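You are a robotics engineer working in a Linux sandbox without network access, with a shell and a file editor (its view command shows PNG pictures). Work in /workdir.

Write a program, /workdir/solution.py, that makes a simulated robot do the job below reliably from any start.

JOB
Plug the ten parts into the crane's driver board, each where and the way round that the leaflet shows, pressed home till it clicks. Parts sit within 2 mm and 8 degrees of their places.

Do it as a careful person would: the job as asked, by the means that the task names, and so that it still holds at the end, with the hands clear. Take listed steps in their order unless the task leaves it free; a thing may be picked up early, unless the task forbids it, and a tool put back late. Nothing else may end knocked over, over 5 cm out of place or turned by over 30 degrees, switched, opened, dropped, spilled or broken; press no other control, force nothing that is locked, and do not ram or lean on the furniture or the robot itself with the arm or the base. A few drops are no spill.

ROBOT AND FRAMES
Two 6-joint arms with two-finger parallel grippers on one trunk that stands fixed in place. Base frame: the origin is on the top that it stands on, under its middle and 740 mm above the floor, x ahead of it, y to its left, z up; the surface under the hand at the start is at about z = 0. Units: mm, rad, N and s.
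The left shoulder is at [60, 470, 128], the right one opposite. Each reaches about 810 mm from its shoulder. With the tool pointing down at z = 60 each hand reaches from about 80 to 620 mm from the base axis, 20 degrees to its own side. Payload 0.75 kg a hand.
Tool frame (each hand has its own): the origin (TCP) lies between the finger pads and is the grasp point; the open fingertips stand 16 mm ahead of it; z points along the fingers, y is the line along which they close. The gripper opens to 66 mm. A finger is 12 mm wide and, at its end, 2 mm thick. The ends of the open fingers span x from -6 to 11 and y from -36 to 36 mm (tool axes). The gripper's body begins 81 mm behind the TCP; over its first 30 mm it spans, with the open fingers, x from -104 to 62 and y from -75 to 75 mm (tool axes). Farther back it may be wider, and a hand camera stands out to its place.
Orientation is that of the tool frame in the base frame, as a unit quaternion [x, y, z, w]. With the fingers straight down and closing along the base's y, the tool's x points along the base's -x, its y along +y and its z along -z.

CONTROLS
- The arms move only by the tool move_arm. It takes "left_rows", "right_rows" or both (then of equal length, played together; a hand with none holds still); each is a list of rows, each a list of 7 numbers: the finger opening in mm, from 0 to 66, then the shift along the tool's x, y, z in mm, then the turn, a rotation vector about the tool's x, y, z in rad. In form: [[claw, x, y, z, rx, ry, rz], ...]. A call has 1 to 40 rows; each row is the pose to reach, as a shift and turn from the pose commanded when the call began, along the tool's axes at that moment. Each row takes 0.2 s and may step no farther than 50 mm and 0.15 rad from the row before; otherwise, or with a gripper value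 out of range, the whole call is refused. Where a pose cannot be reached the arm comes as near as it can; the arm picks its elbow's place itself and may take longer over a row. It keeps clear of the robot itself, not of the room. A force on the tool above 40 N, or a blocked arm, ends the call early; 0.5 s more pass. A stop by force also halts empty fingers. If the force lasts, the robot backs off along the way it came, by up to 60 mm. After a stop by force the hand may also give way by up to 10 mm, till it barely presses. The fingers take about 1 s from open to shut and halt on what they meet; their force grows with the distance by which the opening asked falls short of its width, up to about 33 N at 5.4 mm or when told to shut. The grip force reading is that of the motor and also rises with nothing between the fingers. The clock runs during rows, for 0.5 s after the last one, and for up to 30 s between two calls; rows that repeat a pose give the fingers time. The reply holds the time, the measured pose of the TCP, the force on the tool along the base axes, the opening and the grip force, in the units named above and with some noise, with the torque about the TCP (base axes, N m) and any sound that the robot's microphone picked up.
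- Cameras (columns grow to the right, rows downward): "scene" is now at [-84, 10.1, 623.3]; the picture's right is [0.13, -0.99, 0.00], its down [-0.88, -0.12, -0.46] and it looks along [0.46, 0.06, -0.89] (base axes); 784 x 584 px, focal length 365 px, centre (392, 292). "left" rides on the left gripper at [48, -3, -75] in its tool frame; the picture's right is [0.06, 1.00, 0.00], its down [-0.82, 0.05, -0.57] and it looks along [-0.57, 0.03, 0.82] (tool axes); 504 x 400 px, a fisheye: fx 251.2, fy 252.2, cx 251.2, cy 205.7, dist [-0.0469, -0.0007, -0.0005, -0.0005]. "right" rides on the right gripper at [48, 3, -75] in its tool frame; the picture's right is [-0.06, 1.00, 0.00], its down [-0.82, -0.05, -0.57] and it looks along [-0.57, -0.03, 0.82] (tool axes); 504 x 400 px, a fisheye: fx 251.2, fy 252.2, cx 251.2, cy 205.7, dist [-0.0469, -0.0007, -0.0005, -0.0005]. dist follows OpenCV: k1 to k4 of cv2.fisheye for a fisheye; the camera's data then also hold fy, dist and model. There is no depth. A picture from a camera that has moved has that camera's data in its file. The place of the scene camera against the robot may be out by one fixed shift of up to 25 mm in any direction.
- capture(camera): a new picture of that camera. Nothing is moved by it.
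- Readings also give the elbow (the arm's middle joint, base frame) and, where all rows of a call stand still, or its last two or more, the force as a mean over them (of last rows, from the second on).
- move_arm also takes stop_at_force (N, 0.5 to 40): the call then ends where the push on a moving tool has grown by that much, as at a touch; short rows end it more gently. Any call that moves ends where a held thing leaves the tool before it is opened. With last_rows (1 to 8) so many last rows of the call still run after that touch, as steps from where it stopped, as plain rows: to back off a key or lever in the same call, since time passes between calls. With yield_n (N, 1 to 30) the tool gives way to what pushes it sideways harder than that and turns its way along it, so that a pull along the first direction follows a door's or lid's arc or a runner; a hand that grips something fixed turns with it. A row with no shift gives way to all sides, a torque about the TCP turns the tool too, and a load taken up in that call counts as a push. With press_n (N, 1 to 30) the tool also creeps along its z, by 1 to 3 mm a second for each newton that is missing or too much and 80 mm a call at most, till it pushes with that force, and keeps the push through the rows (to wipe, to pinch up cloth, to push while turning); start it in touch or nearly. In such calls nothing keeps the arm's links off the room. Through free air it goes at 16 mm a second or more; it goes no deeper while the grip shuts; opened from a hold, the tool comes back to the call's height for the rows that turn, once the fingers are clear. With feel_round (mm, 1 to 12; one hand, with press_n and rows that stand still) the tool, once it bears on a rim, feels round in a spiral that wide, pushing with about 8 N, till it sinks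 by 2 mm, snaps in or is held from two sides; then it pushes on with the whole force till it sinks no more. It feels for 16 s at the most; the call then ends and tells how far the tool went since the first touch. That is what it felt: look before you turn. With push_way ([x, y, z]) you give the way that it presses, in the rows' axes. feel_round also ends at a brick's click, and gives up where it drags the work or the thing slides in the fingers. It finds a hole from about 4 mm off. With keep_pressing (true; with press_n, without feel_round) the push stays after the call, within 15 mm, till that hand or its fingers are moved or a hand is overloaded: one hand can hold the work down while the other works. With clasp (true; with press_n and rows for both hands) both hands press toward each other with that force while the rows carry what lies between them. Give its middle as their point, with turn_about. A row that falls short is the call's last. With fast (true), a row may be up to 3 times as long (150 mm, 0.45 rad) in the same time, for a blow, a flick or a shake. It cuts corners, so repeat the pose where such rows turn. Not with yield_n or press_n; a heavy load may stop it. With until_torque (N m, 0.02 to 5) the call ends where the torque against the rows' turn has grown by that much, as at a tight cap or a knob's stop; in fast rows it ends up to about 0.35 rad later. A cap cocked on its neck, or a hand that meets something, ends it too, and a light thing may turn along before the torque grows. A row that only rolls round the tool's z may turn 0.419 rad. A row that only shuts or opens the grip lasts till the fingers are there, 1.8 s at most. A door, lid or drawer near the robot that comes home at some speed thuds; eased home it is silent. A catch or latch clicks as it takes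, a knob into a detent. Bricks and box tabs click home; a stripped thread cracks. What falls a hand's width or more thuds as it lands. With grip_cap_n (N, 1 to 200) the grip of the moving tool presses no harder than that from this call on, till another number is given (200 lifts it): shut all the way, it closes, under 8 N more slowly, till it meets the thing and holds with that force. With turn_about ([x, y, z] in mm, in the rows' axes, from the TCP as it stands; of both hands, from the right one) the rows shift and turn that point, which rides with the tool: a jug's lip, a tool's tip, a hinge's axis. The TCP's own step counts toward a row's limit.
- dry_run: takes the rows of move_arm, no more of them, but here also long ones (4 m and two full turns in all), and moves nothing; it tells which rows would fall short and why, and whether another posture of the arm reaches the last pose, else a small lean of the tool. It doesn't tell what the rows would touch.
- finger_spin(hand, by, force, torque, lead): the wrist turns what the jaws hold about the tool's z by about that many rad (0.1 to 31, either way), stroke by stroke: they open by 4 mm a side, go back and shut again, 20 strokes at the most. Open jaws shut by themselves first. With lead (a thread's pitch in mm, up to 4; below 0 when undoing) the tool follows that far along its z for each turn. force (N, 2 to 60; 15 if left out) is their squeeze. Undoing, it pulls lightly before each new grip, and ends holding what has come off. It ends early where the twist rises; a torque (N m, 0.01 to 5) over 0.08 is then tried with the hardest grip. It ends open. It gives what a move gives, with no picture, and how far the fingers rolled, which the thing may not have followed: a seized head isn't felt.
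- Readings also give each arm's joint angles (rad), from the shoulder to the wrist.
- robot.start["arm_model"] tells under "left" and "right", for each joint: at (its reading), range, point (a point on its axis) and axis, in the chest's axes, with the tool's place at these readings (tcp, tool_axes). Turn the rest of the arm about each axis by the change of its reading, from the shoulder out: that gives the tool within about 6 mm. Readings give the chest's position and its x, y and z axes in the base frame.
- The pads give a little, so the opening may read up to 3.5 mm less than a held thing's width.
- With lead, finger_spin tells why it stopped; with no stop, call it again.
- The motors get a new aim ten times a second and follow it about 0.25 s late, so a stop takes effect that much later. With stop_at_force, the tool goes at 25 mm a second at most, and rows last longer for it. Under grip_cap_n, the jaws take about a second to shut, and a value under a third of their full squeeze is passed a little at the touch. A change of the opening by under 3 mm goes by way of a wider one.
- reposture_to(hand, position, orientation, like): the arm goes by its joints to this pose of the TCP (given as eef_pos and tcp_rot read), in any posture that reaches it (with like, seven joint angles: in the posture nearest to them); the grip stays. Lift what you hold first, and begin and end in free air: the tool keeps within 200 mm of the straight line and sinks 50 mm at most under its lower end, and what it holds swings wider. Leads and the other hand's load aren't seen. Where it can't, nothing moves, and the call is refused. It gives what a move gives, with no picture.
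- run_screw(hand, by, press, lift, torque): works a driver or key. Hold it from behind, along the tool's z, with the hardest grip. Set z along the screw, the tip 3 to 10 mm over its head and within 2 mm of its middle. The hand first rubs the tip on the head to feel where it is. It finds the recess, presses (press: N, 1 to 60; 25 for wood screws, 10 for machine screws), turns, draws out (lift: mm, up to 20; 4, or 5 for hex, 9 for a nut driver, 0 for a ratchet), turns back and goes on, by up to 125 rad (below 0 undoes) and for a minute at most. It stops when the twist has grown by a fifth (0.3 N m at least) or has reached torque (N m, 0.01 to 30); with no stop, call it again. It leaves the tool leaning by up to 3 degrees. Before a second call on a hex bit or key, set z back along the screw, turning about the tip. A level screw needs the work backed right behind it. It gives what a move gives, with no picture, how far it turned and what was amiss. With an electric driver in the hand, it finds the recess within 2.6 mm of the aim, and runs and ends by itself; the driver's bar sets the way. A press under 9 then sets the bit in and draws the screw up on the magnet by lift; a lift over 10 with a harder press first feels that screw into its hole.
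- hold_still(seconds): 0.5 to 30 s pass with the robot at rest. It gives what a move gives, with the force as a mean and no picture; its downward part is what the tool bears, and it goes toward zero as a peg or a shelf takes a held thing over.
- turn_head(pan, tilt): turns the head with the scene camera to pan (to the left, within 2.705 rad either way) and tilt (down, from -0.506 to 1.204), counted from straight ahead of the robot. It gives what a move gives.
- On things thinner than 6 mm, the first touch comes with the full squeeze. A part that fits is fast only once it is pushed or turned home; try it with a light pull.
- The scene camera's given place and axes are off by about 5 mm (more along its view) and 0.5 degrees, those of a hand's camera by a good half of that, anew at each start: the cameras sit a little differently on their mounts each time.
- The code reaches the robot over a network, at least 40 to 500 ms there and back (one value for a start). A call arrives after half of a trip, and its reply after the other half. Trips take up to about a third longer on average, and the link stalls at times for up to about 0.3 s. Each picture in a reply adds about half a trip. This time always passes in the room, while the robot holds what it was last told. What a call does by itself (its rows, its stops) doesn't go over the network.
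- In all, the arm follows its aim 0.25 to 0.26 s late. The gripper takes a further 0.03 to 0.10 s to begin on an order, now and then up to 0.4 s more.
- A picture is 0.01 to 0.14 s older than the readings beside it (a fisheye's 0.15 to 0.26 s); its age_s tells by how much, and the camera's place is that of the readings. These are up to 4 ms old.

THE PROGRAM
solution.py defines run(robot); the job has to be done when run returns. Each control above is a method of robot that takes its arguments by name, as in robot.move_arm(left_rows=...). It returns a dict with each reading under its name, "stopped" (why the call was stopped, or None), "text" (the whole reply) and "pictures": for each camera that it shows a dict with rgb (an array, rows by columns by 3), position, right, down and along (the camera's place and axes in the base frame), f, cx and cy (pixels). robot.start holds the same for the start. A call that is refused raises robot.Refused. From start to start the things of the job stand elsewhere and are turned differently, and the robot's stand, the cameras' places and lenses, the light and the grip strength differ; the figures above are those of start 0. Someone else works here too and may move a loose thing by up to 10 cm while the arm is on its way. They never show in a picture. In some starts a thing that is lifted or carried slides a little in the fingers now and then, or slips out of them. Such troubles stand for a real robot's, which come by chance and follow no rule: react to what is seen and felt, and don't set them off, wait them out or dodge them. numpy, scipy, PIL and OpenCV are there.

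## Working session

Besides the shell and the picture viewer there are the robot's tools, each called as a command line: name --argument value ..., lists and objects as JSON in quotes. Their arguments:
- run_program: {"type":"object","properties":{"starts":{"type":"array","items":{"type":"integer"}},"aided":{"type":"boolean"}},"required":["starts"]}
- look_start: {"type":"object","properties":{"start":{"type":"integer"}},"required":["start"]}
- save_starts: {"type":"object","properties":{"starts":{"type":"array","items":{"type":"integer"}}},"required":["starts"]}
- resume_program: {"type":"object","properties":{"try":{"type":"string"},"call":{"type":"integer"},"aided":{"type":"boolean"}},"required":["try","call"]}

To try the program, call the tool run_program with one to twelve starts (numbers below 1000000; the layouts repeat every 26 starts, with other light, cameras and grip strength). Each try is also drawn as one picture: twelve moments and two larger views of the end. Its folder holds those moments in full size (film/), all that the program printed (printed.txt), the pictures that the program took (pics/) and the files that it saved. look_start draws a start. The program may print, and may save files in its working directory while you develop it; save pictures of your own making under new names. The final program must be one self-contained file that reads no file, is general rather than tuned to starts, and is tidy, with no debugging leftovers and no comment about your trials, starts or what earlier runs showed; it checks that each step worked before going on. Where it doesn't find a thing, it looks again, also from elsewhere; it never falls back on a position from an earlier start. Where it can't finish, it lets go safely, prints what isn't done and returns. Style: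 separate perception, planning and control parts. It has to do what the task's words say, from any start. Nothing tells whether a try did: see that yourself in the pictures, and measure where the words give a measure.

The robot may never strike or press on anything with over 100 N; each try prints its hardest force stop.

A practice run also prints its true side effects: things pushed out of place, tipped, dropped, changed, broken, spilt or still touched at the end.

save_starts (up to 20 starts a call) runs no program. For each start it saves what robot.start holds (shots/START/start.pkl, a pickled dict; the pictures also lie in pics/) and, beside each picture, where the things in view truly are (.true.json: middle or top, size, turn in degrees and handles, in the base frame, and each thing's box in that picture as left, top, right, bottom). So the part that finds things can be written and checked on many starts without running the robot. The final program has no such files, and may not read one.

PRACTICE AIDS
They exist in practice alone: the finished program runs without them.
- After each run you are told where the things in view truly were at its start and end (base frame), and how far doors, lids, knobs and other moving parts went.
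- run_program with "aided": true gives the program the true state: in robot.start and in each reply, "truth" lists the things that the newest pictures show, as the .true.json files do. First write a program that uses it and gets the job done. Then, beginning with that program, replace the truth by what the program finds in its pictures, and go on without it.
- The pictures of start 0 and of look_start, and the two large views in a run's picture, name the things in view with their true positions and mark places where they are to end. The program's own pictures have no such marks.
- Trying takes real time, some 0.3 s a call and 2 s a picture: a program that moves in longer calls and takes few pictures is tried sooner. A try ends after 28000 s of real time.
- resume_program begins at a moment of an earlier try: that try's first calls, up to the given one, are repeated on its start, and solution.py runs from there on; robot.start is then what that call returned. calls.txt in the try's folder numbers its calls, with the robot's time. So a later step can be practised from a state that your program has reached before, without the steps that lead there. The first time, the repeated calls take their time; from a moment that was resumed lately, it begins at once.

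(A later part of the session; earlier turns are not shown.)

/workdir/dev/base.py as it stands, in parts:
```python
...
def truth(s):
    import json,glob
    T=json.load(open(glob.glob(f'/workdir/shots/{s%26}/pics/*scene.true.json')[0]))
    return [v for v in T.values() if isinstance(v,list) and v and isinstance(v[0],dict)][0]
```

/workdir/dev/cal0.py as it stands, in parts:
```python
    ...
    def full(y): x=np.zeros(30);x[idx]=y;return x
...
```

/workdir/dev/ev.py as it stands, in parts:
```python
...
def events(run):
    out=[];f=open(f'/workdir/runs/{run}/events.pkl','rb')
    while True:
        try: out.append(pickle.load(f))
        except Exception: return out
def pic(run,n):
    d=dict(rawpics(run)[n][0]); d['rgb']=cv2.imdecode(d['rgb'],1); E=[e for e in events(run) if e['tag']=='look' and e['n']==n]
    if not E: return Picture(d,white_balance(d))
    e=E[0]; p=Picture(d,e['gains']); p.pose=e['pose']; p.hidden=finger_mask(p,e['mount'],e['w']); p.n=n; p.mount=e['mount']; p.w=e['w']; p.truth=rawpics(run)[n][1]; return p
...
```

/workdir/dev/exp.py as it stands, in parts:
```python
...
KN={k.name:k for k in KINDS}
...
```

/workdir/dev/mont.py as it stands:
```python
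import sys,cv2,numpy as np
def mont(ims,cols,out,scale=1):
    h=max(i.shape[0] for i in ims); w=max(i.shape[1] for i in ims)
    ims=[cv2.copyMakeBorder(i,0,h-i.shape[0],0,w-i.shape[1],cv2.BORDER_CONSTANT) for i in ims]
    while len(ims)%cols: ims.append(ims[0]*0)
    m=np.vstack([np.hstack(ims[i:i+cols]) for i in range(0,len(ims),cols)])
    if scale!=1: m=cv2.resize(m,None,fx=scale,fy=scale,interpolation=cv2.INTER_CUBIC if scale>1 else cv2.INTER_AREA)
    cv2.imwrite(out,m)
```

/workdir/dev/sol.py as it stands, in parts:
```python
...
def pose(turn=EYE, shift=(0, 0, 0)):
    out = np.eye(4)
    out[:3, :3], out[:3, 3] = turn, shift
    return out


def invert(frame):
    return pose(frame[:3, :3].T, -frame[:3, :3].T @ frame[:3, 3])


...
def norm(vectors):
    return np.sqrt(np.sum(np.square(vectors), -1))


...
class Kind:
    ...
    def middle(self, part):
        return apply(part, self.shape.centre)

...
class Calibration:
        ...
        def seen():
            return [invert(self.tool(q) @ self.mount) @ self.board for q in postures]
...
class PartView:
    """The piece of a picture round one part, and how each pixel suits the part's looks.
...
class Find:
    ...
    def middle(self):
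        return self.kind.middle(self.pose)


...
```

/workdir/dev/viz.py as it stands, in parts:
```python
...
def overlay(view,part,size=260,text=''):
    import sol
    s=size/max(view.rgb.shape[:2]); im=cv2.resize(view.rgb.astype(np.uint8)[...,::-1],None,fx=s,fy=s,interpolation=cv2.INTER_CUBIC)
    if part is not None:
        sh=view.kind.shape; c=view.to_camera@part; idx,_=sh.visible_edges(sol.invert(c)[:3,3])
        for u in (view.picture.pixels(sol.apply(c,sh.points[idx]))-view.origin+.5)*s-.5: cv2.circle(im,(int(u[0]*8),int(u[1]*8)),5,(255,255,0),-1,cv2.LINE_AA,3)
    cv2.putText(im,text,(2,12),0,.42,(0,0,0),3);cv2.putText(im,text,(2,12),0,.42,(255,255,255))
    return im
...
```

```bash
cd /workdir && ./tr 014_start8 250 275 all; ./tr 014_start10 245 295
```

```text
252 400s released 1
254 402s seat [-1.06 -0.08 -0.81] 3.7 1.23 1.23
254 402s ===== 5 V cpu 19
260 415s examine short terminal plug right [498 -66 8.0] [495 -67 10.7] [-0.00 -0.00 1.00] 0.71 0.31
260 415s plan right [364 20.0 16.4] [-0.00 0.00 1.00] w 14 along [0.26 0.00 -0.97] [0.19 0.18 -0.97]
262 419s hover [-0.32 -0.02 -0.02] 0.15 1.02
264 422s     glide [1.03 0.55 2.52] [0.64 -0.48 -0.12] [1.00 1.00 -9.0 -0.00 1.00 1.00]
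265 423s     lower 5 [-0.12 -0.28 6.9] [0.51 -0.17 -0.16] [1.00 3.0 -9.0 0.00 -1.00 -1.00] [-1.00 22.0 -3.0 -1.00 8.0 -0.00]
266 424s     lower 2.50 [1.89 0.96 5.4] [0.85 -0.77 -0.33] [1.00 5.0 -9.0 2.00 4.0 -5.0] [-1.00 19.0 -7.0 3.0 4.0 -3.0]
267 426s     lower 0 [2.22 1.56 4.3] [0.82 -0.82 0.18] [1.00 5.0 -9.0 4.0 13.0 -3.0] [-1.00 22.0 -4.0 0.00 -6.0 1.00]
267 426s at grasp [-3.4 -0.40 -3.5] 4.3
267 426s PRINT 5 V: the fingers met something beside the short terminal plug
275 438s examine short terminal plug right [498 -66 8.0] [494 -67 10.9] [-0.00 -0.00 1.00] 0.70 0.37
275 438s plan right [362 20.0 16.4] [-0.00 0.00 1.00] w 14 along [0.26 0.00 -0.97] [0.19 0.18 -0.97]
248 354s examine long terminal plug right [510 -18.0 8.0] [505 -19.7 10.8] [-0.00 -0.00 1.00] 0.67 0.25
248 354s plan right [306 20.0 16.4] [-0.00 0.00 1.00] w 28.4 along [0.00 -0.26 -0.97] [0.16 0.20 -0.97]
250 357s hover [0.01 -0.57 -0.11] 0.31 1.01
255 363s at grasp [0.51 0.19 1.43] -1.51
258 366s held 27.3 [0.98 1.31 0.06] 1.05 [1.04 1.32 -0.05] 0.29 1.05
262 373s put [1.41 1.28 0.40]
269 385s examine long terminal plug left [308 20.0 16.4] [336 33.7 16.5] [0.01 -0.01 1.00] -1.22 -222
269 385s PRINT SERVOS: the long terminal plug is not where it was
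277 397s examine long terminal plug right [326 -52 8.0] [317 -55 16.7] [0.00 -0.00 1.00] 0.72 0.32
277 397s plan left final [0.00 -0.00 1.00] w 14 along [-0.26 0.00 -0.97] [0.23 -0.12 -0.97]
282 407s examine long terminal plug left [317 -59 16.7] [316 -55 17.2] [-0.00 0.00 1.00] 0.93 0.03
284 410s examine long terminal plug left [316 -55 17.2] [316 -55 17.3] [-0.00 0.00 1.00] 0.90 0.36
284 410s plan left final [0.00 -0.00 1.00] w 14 along [-0.26 0.00 -0.97] [0.23 -0.12 -0.97]
286 414s hover [0.03 -0.11 -0.16] 0.23 1.17
291 420s at grasp [-2.85 -1.48 -4.8] 5.4
291 420s PRINT SERVOS: the fingers met something beside the long terminal plug
```

```bash
cd /workdir && W=200 ./tr 014_start10 286 292 all; W=200 ./tr 014_start3 503 540 all;  ./py dev/ev.py 014_start3:494-540 014_start8:260-262 014_start10:284-286
```

```text
286 414s hover [0.03 -0.11 -0.16] 0.23 1.17
288 417s     glide [1.91 -0.09 0.30] [-0.42 -0.46 -0.01] [2.00 -12.0 7.0 -4.0 -8.0 3.0]
289 418s     lower 5 [0.21 1.26 5.8] [-0.49 0.28 0.06] [2.00 -11.0 7.0 -6.0 -12.0 3.0] [-1.00 25.0 -7.0 6.0 13.0 -1.00]
290 419s     lower 2.50 [0.30 -1.14 5.8] [-1.21 0.21 -0.02] [2.00 -7.0 7.0 -5.0 -10.0 3.0] [-1.00 19.0 -10.0 0.00 1.00 0.00]
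291 420s     lower 0 [0.60 -2.41 5.4] [-1.47 0.16 0.06] [2.00 -8.0 7.0 -5.0 -2.00 5.0] [-1.00 24.0 -8.0 1.00 -6.0 -0.00]
291 420s at grasp [-2.85 -1.48 -4.8] 5.4
291 420s PRINT SERVOS: the fingers met something beside the long terminal plug
503 804s hover [-0.76 -1.74 -0.01] 0.80 0.70
505 807s     glide [1.15 -0.36 3.2] [-0.74 -0.57 0.16] [0.00 11.0 -19.0 -3.0 12.0 -0.00]
506 808s     lower 5 [-1.72 0.61 1.24] [0.27 0.37 0.11] [0.00 7.0 -19.0 -0.00 9.0 1.00] [1.00 12.0 11.0 -3.0 -7.0 3.0]
507 809s     lower 2.50 [-1.17 2.00 -0.14] [0.59 0.19 0.11] [0.00 4.0 -19.0 -1.00 4.0 2.00] [1.00 18.0 4.0 -0.00 -0.00 1.00]
508 810s     lower 0 [-0.42 0.81 0.12] [0.26 0.04 0.12] [0.00 4.0 -19.0 -1.00 1.00 3.0] [1.00 15.0 6.0 1.00 -6.0 0.00]
508 810s at grasp [-0.71 0.47 -0.13] 0.12
511 813s held 12.9 [0.99 -0.08 0.13] 0.55 [0.04 -0.02 0.25] 8.9 0.62
513 817s held 12.9 [-0.21 0.07 -0.03] 0.35 [-0.68 0.03 -0.33] 7.2 0.39
513 817s board 31 [-0.98 -0.01 0.02]
514 819s     glide [3.0 -2.24 4.8] [-0.90 -1.11 -0.25] [3.0 -1.00 -6.0 -3.0 1.00 1.00]
515 820s     glide [1.94 -1.60 1.48] [-0.77 -0.66 0.12] [2.00 -2.00 0.00 -2.00 0.00 2.00]
516 821s     glide [0.33 -0.06 0.46] [-0.54 -0.44 -0.10] [1.00 -1.00 -0.00 -2.00 2.00 -0.00]
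517 822s     lower 6 [-0.44 0.94 4.2] [-0.18 -0.11 -0.20] [1.00 -3.0 -0.00 -3.0 -0.00 -2.00] [-2.00 16.0 3.0 -0.00 -1.00 -1.00]
518 822s     lower 4 [0.34 -0.08 4.1] [-0.41 -0.22 -0.19] [1.00 -3.0 -0.00 -3.0 1.00 -4.0] [-2.00 15.0 5.0 0.00 -4.0 -2.00]
519 823s     lower 2 [0.24 -0.19 2.36] [-0.41 -0.22 0.04] [1.00 -3.0 -0.00 -3.0 1.00 -4.0] [-2.00 18.0 2.00 -1.00 1.00 1.00]
520 824s     lower -3.5 [-1.02 0.69 -2.49] [0.18 0.24 0.40] [1.00 -3.0 -0.00 -3.0 -2.00 1.00] [-0.00 18.0 3.0 -2.00 -7.0 5.0]
521 825s     lower -6 [-0.75 0.26 -2.48] [0.06 0.12 0.06] [1.00 -3.0 -0.00 -2.00 -4.0 1.00] [-0.00 24.0 2.00 -0.00 -6.0 1.00]
521 825s peck [0.00 0.00] [-0.75 0.26 -2.48] 0
522 827s     lower -3.5 [1.46 -1.14 -2.22] [-0.18 -0.56 0.06] [1.00 -3.0 -0.00 -2.00 1.00 2.00] [1.00 18.0 3.0 -3.0 -2.00 3.0]
523 828s     lower -6 [1.21 -0.94 -2.51] [-0.18 -0.45 0.06] [1.00 -3.0 -0.00 -3.0 5.0 3.0] [0.00 23.0 2.00 1.00 -3.0 -1.00]
523 828s peck [0.15 0.00] [1.36 -0.94 -2.51] 0
524 829s   press 7 [1.36 -0.94 3.3] [-0.18 -0.45 0.06] 0
525 830s   press 12 [1.32 -0.83 3.3] [-0.18 -0.56 0.07] 0
528 834s released 0
531 838s     glide [0.66 -1.36 4.9] [-1.29 -1.17 -0.18] [2.00 -4.0 -2.00 -4.0 -1.00 5.0]
532 839s     lower 7.0 [-0.10 0.90 7.1] [-0.34 -0.51 -0.15] [2.00 -4.0 -2.00 -6.0 -3.0 3.0] [0.00 20.0 0.00 0.00 5.0 -2.00]
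533 840s     lower -1 [1.33 -1.28 0.61] [-0.68 -0.40 -0.11] [2.00 -4.0 -2.00 -6.0 2.00 2.00] [-1.00 19.0 1.00 3.0 -1.00 -3.0]
534 841s   press 10 [-1.39 1.17 -8.8] [0.27 0.37 -0.09] 0
536 843s pressed on top 0
538 845s seat [0.03 0.01 0.35] 0.05 -1.09 -1.09
538 845s PRINT K1: the plug-in relay is not home
```

View /tmp/a.png

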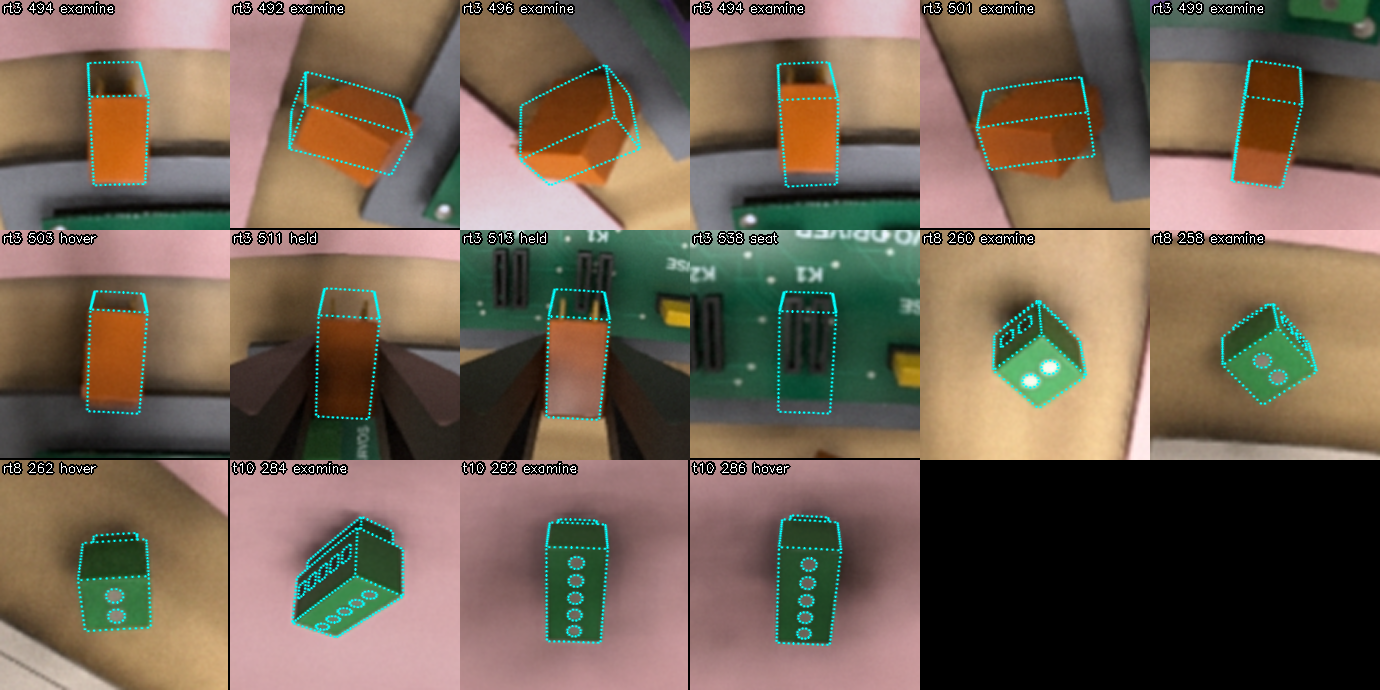

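```bash
cd /workdir && cat > /tmp/h.py <<'E'
from ev import *
import collections
R=sorted(glob.glob('/workdir/runs/014_*')); rows=collections.defaultdict(list); ex=collections.defaultdict(list); hv=collections.defaultdict(list)
for r in R:
    run=r.split('/')[-1]; prev=None
    for e in events(run):
        if e['tag']=='held':
            w,d,s,d2,a2,s2=e['a']; first=prev=='at grasp'
            rows[e['kind']].append(s)
            if s<0.45 or s2>s+0.08 or (not first and norm(d2)>1.0): print(run,e['n'],e['kind'][:9],'first' if first else 'later',w,d.round(1),round(s,2),d2.round(1),round(a2),round(s2,2))
        if e['tag']=='examine': ex[e['kind']].append(e['a'][-2])
        if e['tag']=='hover': hv[e['kind']].append(e['a'][-1])
        if e['tag'] in('held','at grasp'): prev=e['tag']
for k in rows: print(k[:10],'held',np.percentile(rows[k],[0,10,50,100]).round(2),'ex',np.percentile(ex[k],[0,10,25,50,100]).round(2),'hover',np.percentile(hv[k],[0,10,50,100]).round(2))
E
./py /tmp/h.py; cat dev/viz.py | head -60; cat dev/exp.py | head -30
```

```text
014_start0 83 amplifier first 21.0 [ 0.2 -1.8 -0.1] 0.34 [ 0.8 -1.7 -0.9] 2 0.37
014_start0 207 display m later 25.0 [ 0.1  0.1 -0.3] 0.62 [-1.   0.2  1.1] 2 0.64
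014_start0 379 long term later 12.8 [ 0.1  0.  -0.1] 0.94 [ 0.7  0.  -0.8] 0 0.95
014_start0 437 plug-in r later 26.8 [ 0.   0.2 -0. ] 0.42 [-0.   0.2  0.2] 1 0.42
014_start10 125 amplifier later 16.0 [-0.2 -0.1  0. ] 0.44 [-0.3 -0.1  0.4] 2 0.45
014_start10 316 long term later 12.8 [-0.1  0.   0.1] 1.17 [ 2.4 -0.1 -2.3] 6 1.1
014_start15 143 amplifier later 16.0 [0.1 0.1 0.1] 0.65 [-0.5  0.1  1.4] 0 0.66
014_start15 172 display m later 24.9 [0.3 0.  0.6] 0.63 [0. 0. 1.] 1 0.65
014_start15 223 flat fuse later 17.8 [-0.  0.  0.] 1.17 [ 0.8  0.2 -1.5] 3 1.26
014_start15 283 long term first 12.7 [-1.2 -0.7 -0.1] 0.72 [-0.7 -0.9 -2.3] 4 0.81
014_start15 333 long term later 12.7 [ 0.2 -0.  -0.1] 0.9 [ 1.1 -0.1 -1.3] 2 0.92
014_start15 363 plug-in r later 12.7 [0.8 0.  0.2] 1.0 [0.1 0.1 3.1] 2 1.13
014_start15 396 plug-in r later 12.9 [ 0.1 -0.1 -0.1] 0.16 [ 0.2 -0.1 -0.2] 1 0.16
014_start15 447 speed kno later 17.6 [ 0.1 -0.4  0. ] 0.48 [ 2.4  0.1 -3.1] 6 0.48
014_start15 463 speed kno later 17.6 [0.8 0.3 0. ] 0.43 [ 1.3  0.6 -1. ] 2 0.43
014_start2 86 amplifier first 21.0 [ 0.2 -0.1  0. ] 0.44 [ 0.3 -0.1 -0.1] 1 0.44
014_start2 109 amplifier later 21.0 [1.6 0.  0.3] 0.49 [ 0.9 -0.   2.1] 2 0.57
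014_start2 139 amplifier later 15.9 [1.2 0.2 0.2] 0.43 [0.6 0.1 1.4] 0 0.47
014_start2 174 display m later 24.9 [ 1.7 -0.2  0.8] 0.55 [ 0.2 -0.   3.6] 0 0.72
014_start2 220 flat fuse first 18.0 [-2.  -1.8 -0. ] 0.62 [-1.8 -1.8 -0.3] 5 0.77
014_start2 247 flat fuse first 18.0 [-0.2 -0.5 -0. ] 0.84 [-0.6 -0.5  0.7] 2 0.93
014_start2 249 flat fuse later 18.0 [0.2 0.1 0. ] 1.09 [ 0.6  0.1 -0.8] 2 1.15
014_start2 447 plug-in r later 12.9 [ 0.2 -0.2 -0.2] 0.31 [ 0.5 -0.1 -0.6] 1 0.31
014_start2 509 speed kno later 18.0 [ 0.2 -0.4  0. ] 0.53 [ 0.9 -0.4 -1.2] 2 0.56
014_start3 54 processor later 18.8 [-0.1 -0.2 -0.2] 0.83 [ 0.6 -0.2 -1.4] 1 0.83
014_start3 84 amplifier first 20.8 [-0.1 -0.4  0.1] 0.4 [-0.5 -0.4  1.2] 3 0.44
014_start3 107 amplifier later 15.8 [-0.1  0.   0.1] 0.42 [-0.3  0.   0.6] 2 0.43
014_start3 180 amplifier later 15.8 [-0.1  0.1 -0. ] 0.35 [ 0.3 -0.  -0.8] 1 0.36
014_start3 472 long term later 12.9 [ 0. -0. -0.] 0.94 [ 5.2 -0.1 -7.2] 8 0.89
014_start3 513 plug-in r later 12.9 [-0.2  0.1 -0. ] 0.35 [-0.7  0.  -0.3] 7 0.39
014_start4 130 amplifier later 21.1 [ 0.7 -0.   0.2] 0.52 [ 0.  -0.   1.8] 0 0.57
014_start4 212 amplifier later 16.1 [ 0. -0. -0.] 0.42 [ 0.  -0.   0.1] 1 0.43
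014_start4 277 flat fuse first 18.0 [-0.1 -0.9 -0. ] -0.05 [-0.1 -0.9 -0.1] 0 -0.05
014_start4 307 flat fuse first 18.0 [ 0.2 -1.1  0. ] -0.09 [ 0.3 -1.1 -0. ] 0 -0.09
014_start4 338 flat fuse first 18.0 [ 0.7 -1.3  0.1] -0.01 [ 3.3 -1.3  1.5] 20 0.26
014_start4 340 flat fuse later 18.0 [ 0.2 -0.   0. ] 1.07 [-0.1  0.4 -0.2] 24 1.25
014_start4 435 long term later 13.0 [ 1.6 -0.1  0.5] 0.92 [ 0.4 -0.   2.4] 0 1.02
014_start4 449 long term later 13.0 [0.  0.1 0.2] 0.94 [-1.2  0.1  1.9] 1 1.02
014_start4 463 long term later 13.0 [-0.1 -0.   0.1] 0.95 [-1.2  0.   1.7] 2 1.01
014_start4 526 plug-in r later 13.0 [ 0.2 -0.1 -0.1] 0.14 [ 0.3 -0.1 -0.4] 0 0.15
014_start4 558 speed kno later 18.3 [ 0.2  0.3 -0.1] 0.68 [ 0.9 -0.2 -1.2] 1 0.7
014_start5 242 flat fuse later 17.8 [ 0.1  0.  -0.1] 1.25 [ 0.6 -0.1 -1.2] 1 1.27
014_start5 271 short ter later 12.9 [ 0.7  0.  -0.2] 1.0 [ 1.2  0.  -0.9] 3 1.01
014_start5 336 plug-in r first 12.9 [-1.2 -1.7 -0.2] 1.06 [-0.5 -1.7 -3.3] 1 1.14
014_start5 455 plug-in r later 12.9 [ 0.1 -0.  -0. ] 0.1 [ 0.  -0.   0.1] 1 0.11
014_start7 108 amplifier first 21.0 [-1.1 -0.9 -0.1] 0.26 [-1.4 -0.9 -0.3] 3 0.3
014_start7 218 amplifier later 16.0 [ 0.1  0.  -0. ] 0.41 [ 0.1  0.1 -0.1] 1 0.44
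014_start7 363 long term later 12.8 [ 0.1  0.  -0.1] 0.98 [ 0.8  0.  -1. ] 0 0.96
014_start7 443 plug-in r later 12.8 [ 0.1  0.  -0. ] 0.12 [ 0.2  0.  -0.1] 0 0.12
014_start7 495 speed kno later 18.0 [-0.1 -0.   0. ] 0.67 [ 1.6  0.2 -2.2] 6 0.68
014_start8 134 amplifier later 15.9 [-0.1  0.   0. ] 0.41 [-0.3  0.   0.4] 1 0.42
014_start8 242 flat fuse later 18.0 [-0.  -0.1 -0.1] 1.21 [ 0.8 -0.2 -1.7] 1 1.21
014_start8 285 short ter first 12.8 [ 0.6 -0.1  0.2] 0.85 [-0.1 -0.2  1.5] 0 0.94
014_start8 409 plug-in r later 12.8 [ 0.2 -0.  -0.1] 0.22 [ 0.3 -0.  -0.4] 0 0.22
014_start8 440 speed kno later 18.0 [0.2 0.1 0. ] 0.6 [ 1.9  0.  -2.3] 7 0.6
014_start9 162 amplifier later 15.8 [-0.1 -0.1 -0. ] 0.44 [-0.  -0.  -0.2] 1 0.44
014_start9 282 flat fuse later 17.8 [ 0.1  0.  -0.1] 1.02 [ 0.5  0.  -1.1] 1 0.99
014_start9 447 plug-in r later 12.8 [ 0.2  0.  -0.1] 0.3 [ 0.2  0.  -0.2] 0 0.31
014_start9 497 speed kno later 17.6 [ 0.2 -0.6 -0. ] 0.54 [ 0.7 -0.5 -1. ] 2 0.56
processor  held [0.67 0.77 0.85 0.91] ex [0.54 0.64 0.69 0.77 0.87] hover [0.69 0.79 0.9  0.99]
amplifier  held [0.26 0.41 0.52 0.66] ex [0.36 0.44 0.49 0.53 0.67] hover [0.25 0.47 0.64 0.9 ]
display mo held [0.5  0.56 0.63 0.72] ex [-0.58  0.34  0.53  0.58  0.72] hover [0.45 0.51 0.55 0.63]
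flat fuse held [-0.09  0.5   1.    1.31] ex [-1.15 -0.05  0.94  0.97  1.13] hover [0.91 0.96 1.07 1.28]
short term held [0.64 0.74 0.9  1.12] ex [0.43 0.54 0.7  0.79 0.94] hover [0.65 0.76 0.97 1.13]
long termi held [0.72 0.86 0.96 1.17] ex [-1.22  0.47  0.69  0.85  1.03] hover [0.86 0.9  1.02 1.24]
plug-in re held [0.1  0.3  1.05 1.13] ex [0.59 0.77 0.88 1.   1.1 ] hover [0.7  0.93 1.07 1.14]
speed knob held [0.43 0.5  0.7  0.99] ex [-0.4  -0.2  -0.16  0.77  0.96] hover [0.71 0.77 0.93 1.01]
import numpy as np,cv2
from mont import mont
def grid(im,x0,y0,S,step=10,gam=0.5):
    im=(np.clip(im/255,0,1)**gam*280).clip(0,255).astype(np.uint8)[...,::-1].copy(); o=im.copy()
    for x in range(int(np.ceil(x0/step))*step,int(x0+im.shape[1]/S)+1,step):
        cv2.line(o,(int((x-x0)*S),0),(int((x-x0)*S),9999),(255,255,0)); cv2.putText(im,str(x),(int((x-x0)*S)-10,12),0,.4,(0,0,255))
    for y in range(int(np.ceil(y0/step))*step,int(y0+im.shape[0]/S)+1,step):
        cv2.line(o,(0,int((y-y0)*S)),(9999,int((y-y0)*S)),(255,255,0)); cv2.putText(im,str(y),(2,int((y-y0)*S)+4),0,.4,(0,0,255))
    return cv2.addWeighted(im,.8,o,.2,0)
def overlay(view,part,size=260,text=''):
    import sol
    s=size/max(view.rgb.shape[:2]); im=cv2.resize(view.rgb.astype(np.uint8)[...,::-1],None,fx=s,fy=s,interpolation=cv2.INTER_CUBIC)
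    if part is not None:
        sh=view.kind.shape; c=view.to_camera@part; idx,_=sh.visible_edges(sol.invert(c)[:3,3])
        for u in (view.picture.pixels(sol.apply(c,sh.points[idx]))-view.origin+.5)*s-.5: cv2.circle(im,(int(u[0]*8),int(u[1]*8)),5,(255,255,0),-1,cv2.LINE_AA,3)
    cv2.putText(im,text,(2,12),0,.42,(0,0,0),3);cv2.putText(im,text,(2,12),0,.42,(255,255,255))
    return im
def plot(series,title='',w=460,h=260,dots=True):
    im=np.full((h,w,3),255,np.uint8); cols=[(200,0,0),(0,140,0),(0,0,220),(0,150,200),(180,0,180),(120,120,0),(0,0,0)]
    series=[(np.arange(len(s)),np.asarray(s,float)) if np.ndim(s[0])==0 else (np.asarray(s[0],float),np.asarray(s[1],float)) for s in series]
    xs=np.concatenate([s[0] for s in series]);ys=np.concatenate([s[1] for s in series]); x0,x1,y0,y1=xs.min(),xs.max()+1e-9,ys.min(),ys.max()+1e-9
    P=lambda x,y:(int(45+(x-x0)/(x1-x0)*(w-55)),int(h-20-(y-y0)/(y1-y0)*(h-40)))
    def ticks(a,b):
        s=10**np.floor(np.log10((b-a)/4)); s*=min(k for k in (1,2,5,10) if (b-a)/s/k<=9); return np.arange(np.ceil(a/s),np.floor(b/s)+1)*s
    for y in ticks(y0,y1): cv2.line(im,P(x0,y),P(x1,y),(225,)*3); cv2.putText(im,'%.4g'%y,(1,P(x0,y)[1]+4),0,.35,(0,0,0))
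    for x in ticks(x0,x1): cv2.line(im,P(x,y0),P(x,y1),(225,)*3); cv2.putText(im,'%.4g'%x,(P(x,y0)[0]-8,h-5),0,.35,(0,0,0))
    for i,(x,y) in enumerate(series):
        pts=np.array([P(a,b) for a,b in zip(x,y)]); 
        if dots!='only': cv2.polylines(im,[pts],False,cols[i%7],1,cv2.LINE_AA)
        if dots: [cv2.circle(im,tuple(map(int,p)),1,cols[i%7],-1) for p in pts]
    cv2.putText(im,title,(50,13),0,.45,(0,0,0)); return im
import sys; sys.path.insert(0,'/workdir/dev')
import base,pickle,os,time,copy
from sol import *
KN={k.name:k for k in KINDS}
bf=BoardFinder()
def extra(r): return ' '.join(l for l in r['text'].split('\n') if not l.startswith(('left_','right_','time','chest','head','left joints','right joints')))
def save(robot,name,*arms,**state):
    rs=[a.robot for a in arms]
    for a in arms: a.robot=None; a.calibration.views=[]; a.reply={k:v for k,v in a.reply.items() if k!='pictures'}
    pickle.dump((arms,state),open(f'state_{robot.n-1}.pkl','wb')); print('saved',name,robot.n-1)
    for a,r in zip(arms,rs): a.robot=r
def restore(robot,f):
    arms,state=pickle.load(open('/workdir/runs/'+f,'rb'))
    for a in arms: a.robot=robot
    robot.n=int(f.split('_')[-1][:-4])+1
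    return arms,state
def calibrate(a,B,room,known=False,n=8):
    cal=a.calibration; cal.reset(B,known); rng=np.random.default_rng(0); Q=[]; hand=hand_points(66)
    while len(Q)<120:
        T=viewing(facing(rng.uniform(-3.14,3.14),rng.uniform(-.6,1.),rng.uniform(-.7,.7)),a.mount,B[:3,3],rng.uniform(170,290),rng.uniform(-.35,-.15)); q=a.joints(T)
        if q is not None and .6<unit((T@a.mount-B)[:3,3])[2]<.95 and room.clearance(T,hand)>14.9 and apply(T,hand[0])[:,2].min()>75: Q.append(q)
    Q=[Q[i] for i in cal.most_telling(Q,n)]
    while Q:
        q=Q.pop(int(np.argmin([np.abs(q-a.q).max() for q in Q]))); a.play([q],rest=2); p=a.look()
        g,s=bf.search(p,invert(p.pose)@cal.board); r=bf.measure(p,g)
        if r and len(r[1])>8: d=difference(cal.board,p.pose@r[0]); print(len(r[1]),norm(d[:3]).round(1),cal.add_view(p,r[1],r[2]).round(2),end=' | ')
    print(); return cal.board
def via(a,T,h=95,rest=2):
    P=[]; t=a.tool
    for x in (t,T):
```

```bash
cd /workdir && cat > /tmp/h.py <<'E'
from ev import *
ims=[]
for run,n in (('014_start15',363),('014_start2',174),('014_start4',435),('014_start2',109),('014_start4',130),('014_start2',139),('014_start5',455),('014_start4',340),('014_start7',443)):
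    H=[e for e in events(run) if e['tag']=='held' and e['n']<=n][-2:]
    for e in H:
        k=KN[e['kind']]; p=pic(run,e['look']); v=PartView(p,e['mount'],k,k.middle(H[0]['part']),8); ims.append(overlay(v,H[0]['part'],230,f"{run[-3:]} {e['n']}"))
    print(run,n,'gravity in tool',(-(p.pose@invert(p.mount))[2,:3]).round(2),[ (e['a'][1].round(1).tolist()) for e in events(run) if e['tag']=='peck' and n<e['n']<n+45 and e['a'][1][2]<-2.4])
mont(ims,6,'/tmp/a.png')
E
./py /tmp/h.py
```

```text
014_start15 363 gravity in tool [0.01 0.   1.  ] [[-0.9, -0.3, -4.4], [-0.1, -0.0, -4.3]]
014_start2 174 gravity in tool [-0. -0.  1.] [[-0.0, 0.4, -5.1]]
014_start4 435 gravity in tool [0.   0.01 1.  ] [[-1.1, 1.8, -2.8]]
014_start2 109 gravity in tool [0.02 0.01 1.  ] [[-1.5, 0.9, -2.8], [0.1, 1.1, -3.2]]
014_start4 130 gravity in tool [0.01 0.01 1.  ] [[-0.9, -0.4, -4.5]]
014_start2 139 gravity in tool [ 0.01 -0.    1.  ] [[0.1, 1.1, -3.2], [-0.0, 0.4, -5.1]]
014_start5 455 gravity in tool [0.03 0.   1.  ] [[-0.2, 0.2, -3.2], [-0.4, 0.5, -6.8]]
014_start4 340 gravity in tool [-0.42  0.01  0.91] [[0.4, -0.8, -4.8]]
014_start7 443 gravity in tool [0.01 0.01 1.  ] [[-0.2, -0.4, -4.2]]
```

View /tmp/a.png

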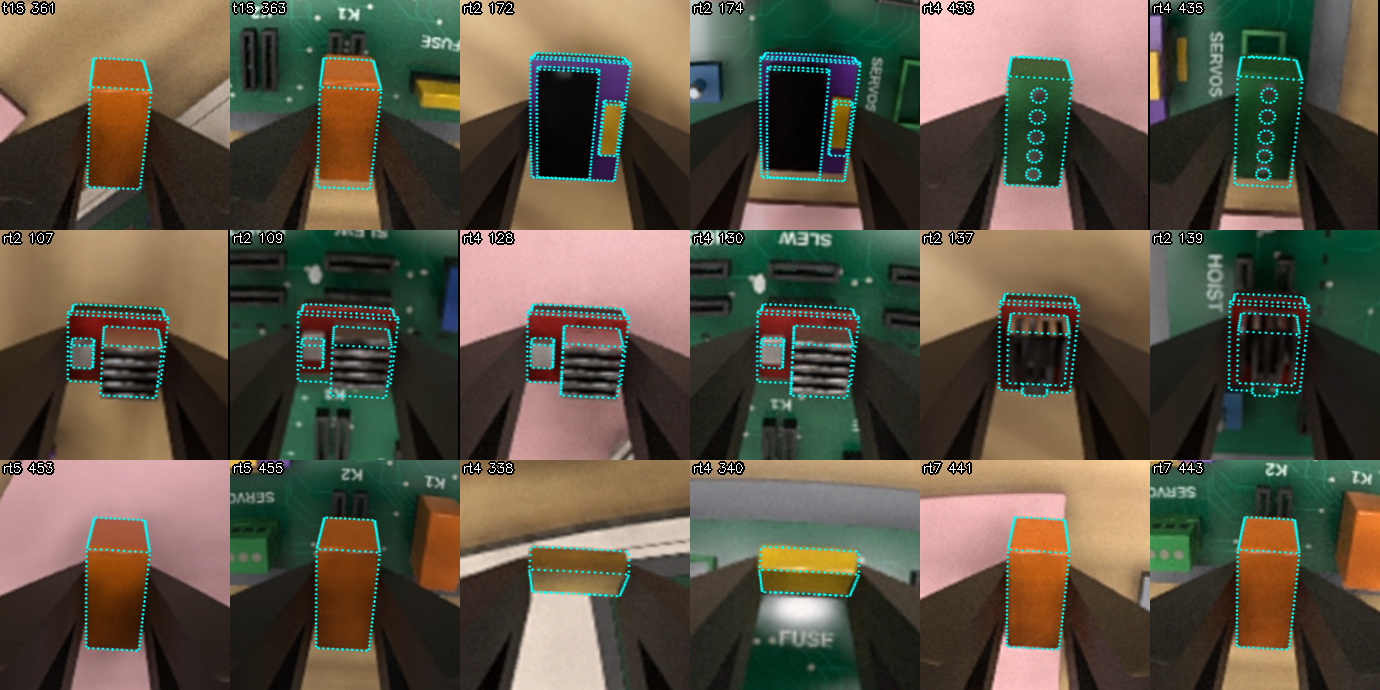

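```bash
cd /workdir && cat dev/knobt.py; cat > /tmp/h.py <<'E'
from ev import *
ims=[]
run='014_start15'; seen=set()
for e in events(run):
    if e.get('kind')=='speed knob' and e['tag']=='examine':
        for n in e['views']:
            if n in seen: continue
            seen.add(n); p=pic(run,n); v=PartView(p,p.pose,KNOB,KNOB.middle(e['part']),3); ims.append(overlay(v,None,170,f"{n} {e['part'][2,2]:.0f} {e['a'][-2]:.2f}"))
for run in ('014_start0','014_start2','014_start4','014_start5','014_start7','014_start8','014_start9'):
  for e in events(run):
    if e.get('kind')=='speed knob' and e['tag']=='examine' and e['a'][-2]>.3:
        for n in e['views'][:1]:
            p=pic(run,n); v=PartView(p,p.pose,KNOB,KNOB.middle(e['part']),3); ims.append(overlay(v,None,170,f"{run[-1]} {n} {e['part'][2,2]:.0f} {e['a'][-2]:.2f}"))
mont(ims[:40],8,'/tmp/a.png')
print([ (t['name'],t.get('middle') or t.get('top')) for t in base.truth(3) if 'relay' in t['name']] if isinstance(base.truth(3),list) else base.truth(3))
E
./py /tmp/h.py
```

```text
from ev import *
K=pickle.load(open('dev/K.pkl','rb')); ims=[]
def benchof(run):
    st=pickle.load(open(sorted(glob.glob(f'runs/{run}/state_*.pkl'),key=lambda f:int(f.split('_')[-1][:-4]))[-1],'rb')); b=Bench(); vars(b).update(st['bench']); return b
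for name,P,c,fl in K:
    t0=time.time(); F=benchof('012_start'+name.split(':')[0]).floors(c) if ':' in name else [pose(shift=(*c[:2],fl))]
    part,V,lead=identify_part(P,KNOB,c,F); print(name,len(F),KNOB.middle(part),part[:3,2],round(certainty(V,part),2),round(lead,2),round(time.time()-t0,1))
    for p in P[:2]: ims.append(overlay(PartView(p,p.pose,KNOB,c,3),part,200,name))
for run in ('012_start7','012_start14','012_start4'):
    for e in [e for e in events(run) if e['tag']=='held' and e['kind']=='speed knob'][:4]:
        p=pic(run,e['look']); a,b=(locate_held(p,e['mount'],KNOB,e['expected'],s) for s in (1,0)); print(run,e['n'],difference(e['expected'],a[0]),round(a[1],2),difference(e['expected'],b[0]),round(b[1],2))
        ims.append(overlay(PartView(p,e['mount'],KNOB,KNOB.middle(a[0]),3),b[0],200,run[9:]))
mont(ims,6,'/tmp/a.png')
[('plug-in relay', None), ('plug-in relay', None)]
```

View /tmp/a.png

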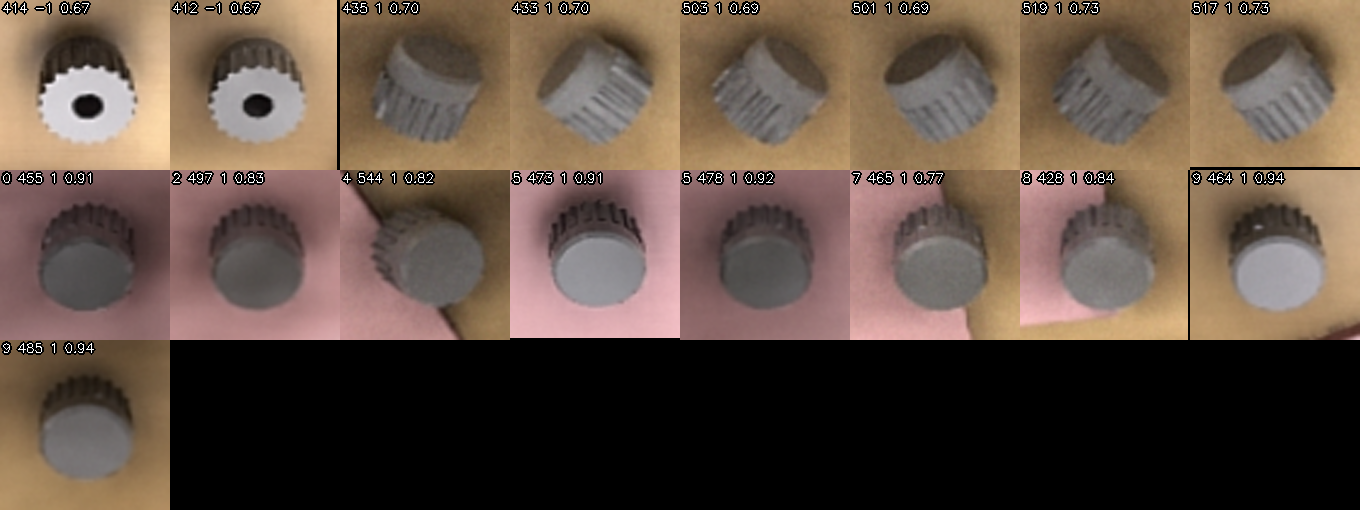

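```bash
cd /workdir && cat > /tmp/h.py <<'E'
from ev import *
ims=[]
def maps(v):
    light=cv2.GaussianBlur(v.rgb.mean(2),(0,0),0.6); 
    l8=light.astype(np.float32); med=cv2.medianBlur(light.round().astype(np.uint8),7)
    rip=(light-med)/(light+30)
    g=cv2.Sobel(rip,cv2.CV_32F,1,0)/8+1j*cv2.Sobel(rip,cv2.CV_32F,0,1)/8
    z=g*g/(np.abs(g)**2+0.012**2)
    z=cv2.GaussianBlur(z.real.astype(np.float32),(0,0),2)+1j*cv2.GaussianBlur(z.imag.astype(np.float32),(0,0),2)
    hsv=np.dstack([(np.angle(z)/2/np.pi*180)%180,np.full(z.shape,200),np.abs(z).clip(0,.6)/.6*255]).astype(np.uint8)
    return cv2.resize(cv2.cvtColor(hsv,cv2.COLOR_HSV2BGR),(170,170))
for run,ns in (('014_start15',(414,435,503,519,447,463)),('014_start0',(455,)),('014_start2',(497,509)),('014_start4',(544,558)),('014_start7',(465,)),('014_start8',(428,))):
  for e in events(run):
    if e.get('kind')=='speed knob' and e['n'] in ns and 'part' in e:
        for n in e.get('views',[e['look']])[:1+(run[-2:]=='15')]:
            p=pic(run,n); v=PartView(p,e.get('mount',p.pose),KNOB,KNOB.middle(e['part']),3); ims+=[overlay(v,None,170,f"{run[-1]} {n}"),maps(v)]
mont(ims[:40],8,'/tmp/a.png')
print(base.truth(3)[:1],[t for t in base.truth(3) if 'relay' in t['name']])
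E
./py /tmp/h.py
```

```text
[{'name': 'processor module', 'centre': [184.0, -63.0, 9.0], 'size': [45.0, 20.0, 18.0], 'yaw': 47.0, 'tilt': 0, 'foot_top_z': [0.0, 18.0], 'box': [402, 412, 432, 440]}] [{'name': 'plug-in relay', 'centre': [327.0, -93.0, 20.0], 'size': [14.0, 28.0, 28.0], 'yaw': 160.0, 'tilt': 0, 'foot_top_z': [6.0, 34.0], 'box': [418, 337, 436, 353]}, {'name': 'plug-in relay', 'centre': [396.0, -1.0, 16.0], 'size': [14.0, 28.0, 28.0], 'yaw': 176.0, 'tilt': 60, 'foot_top_z': [-3.0, 36.0], 'box': [366, 309, 384, 325]}]
```

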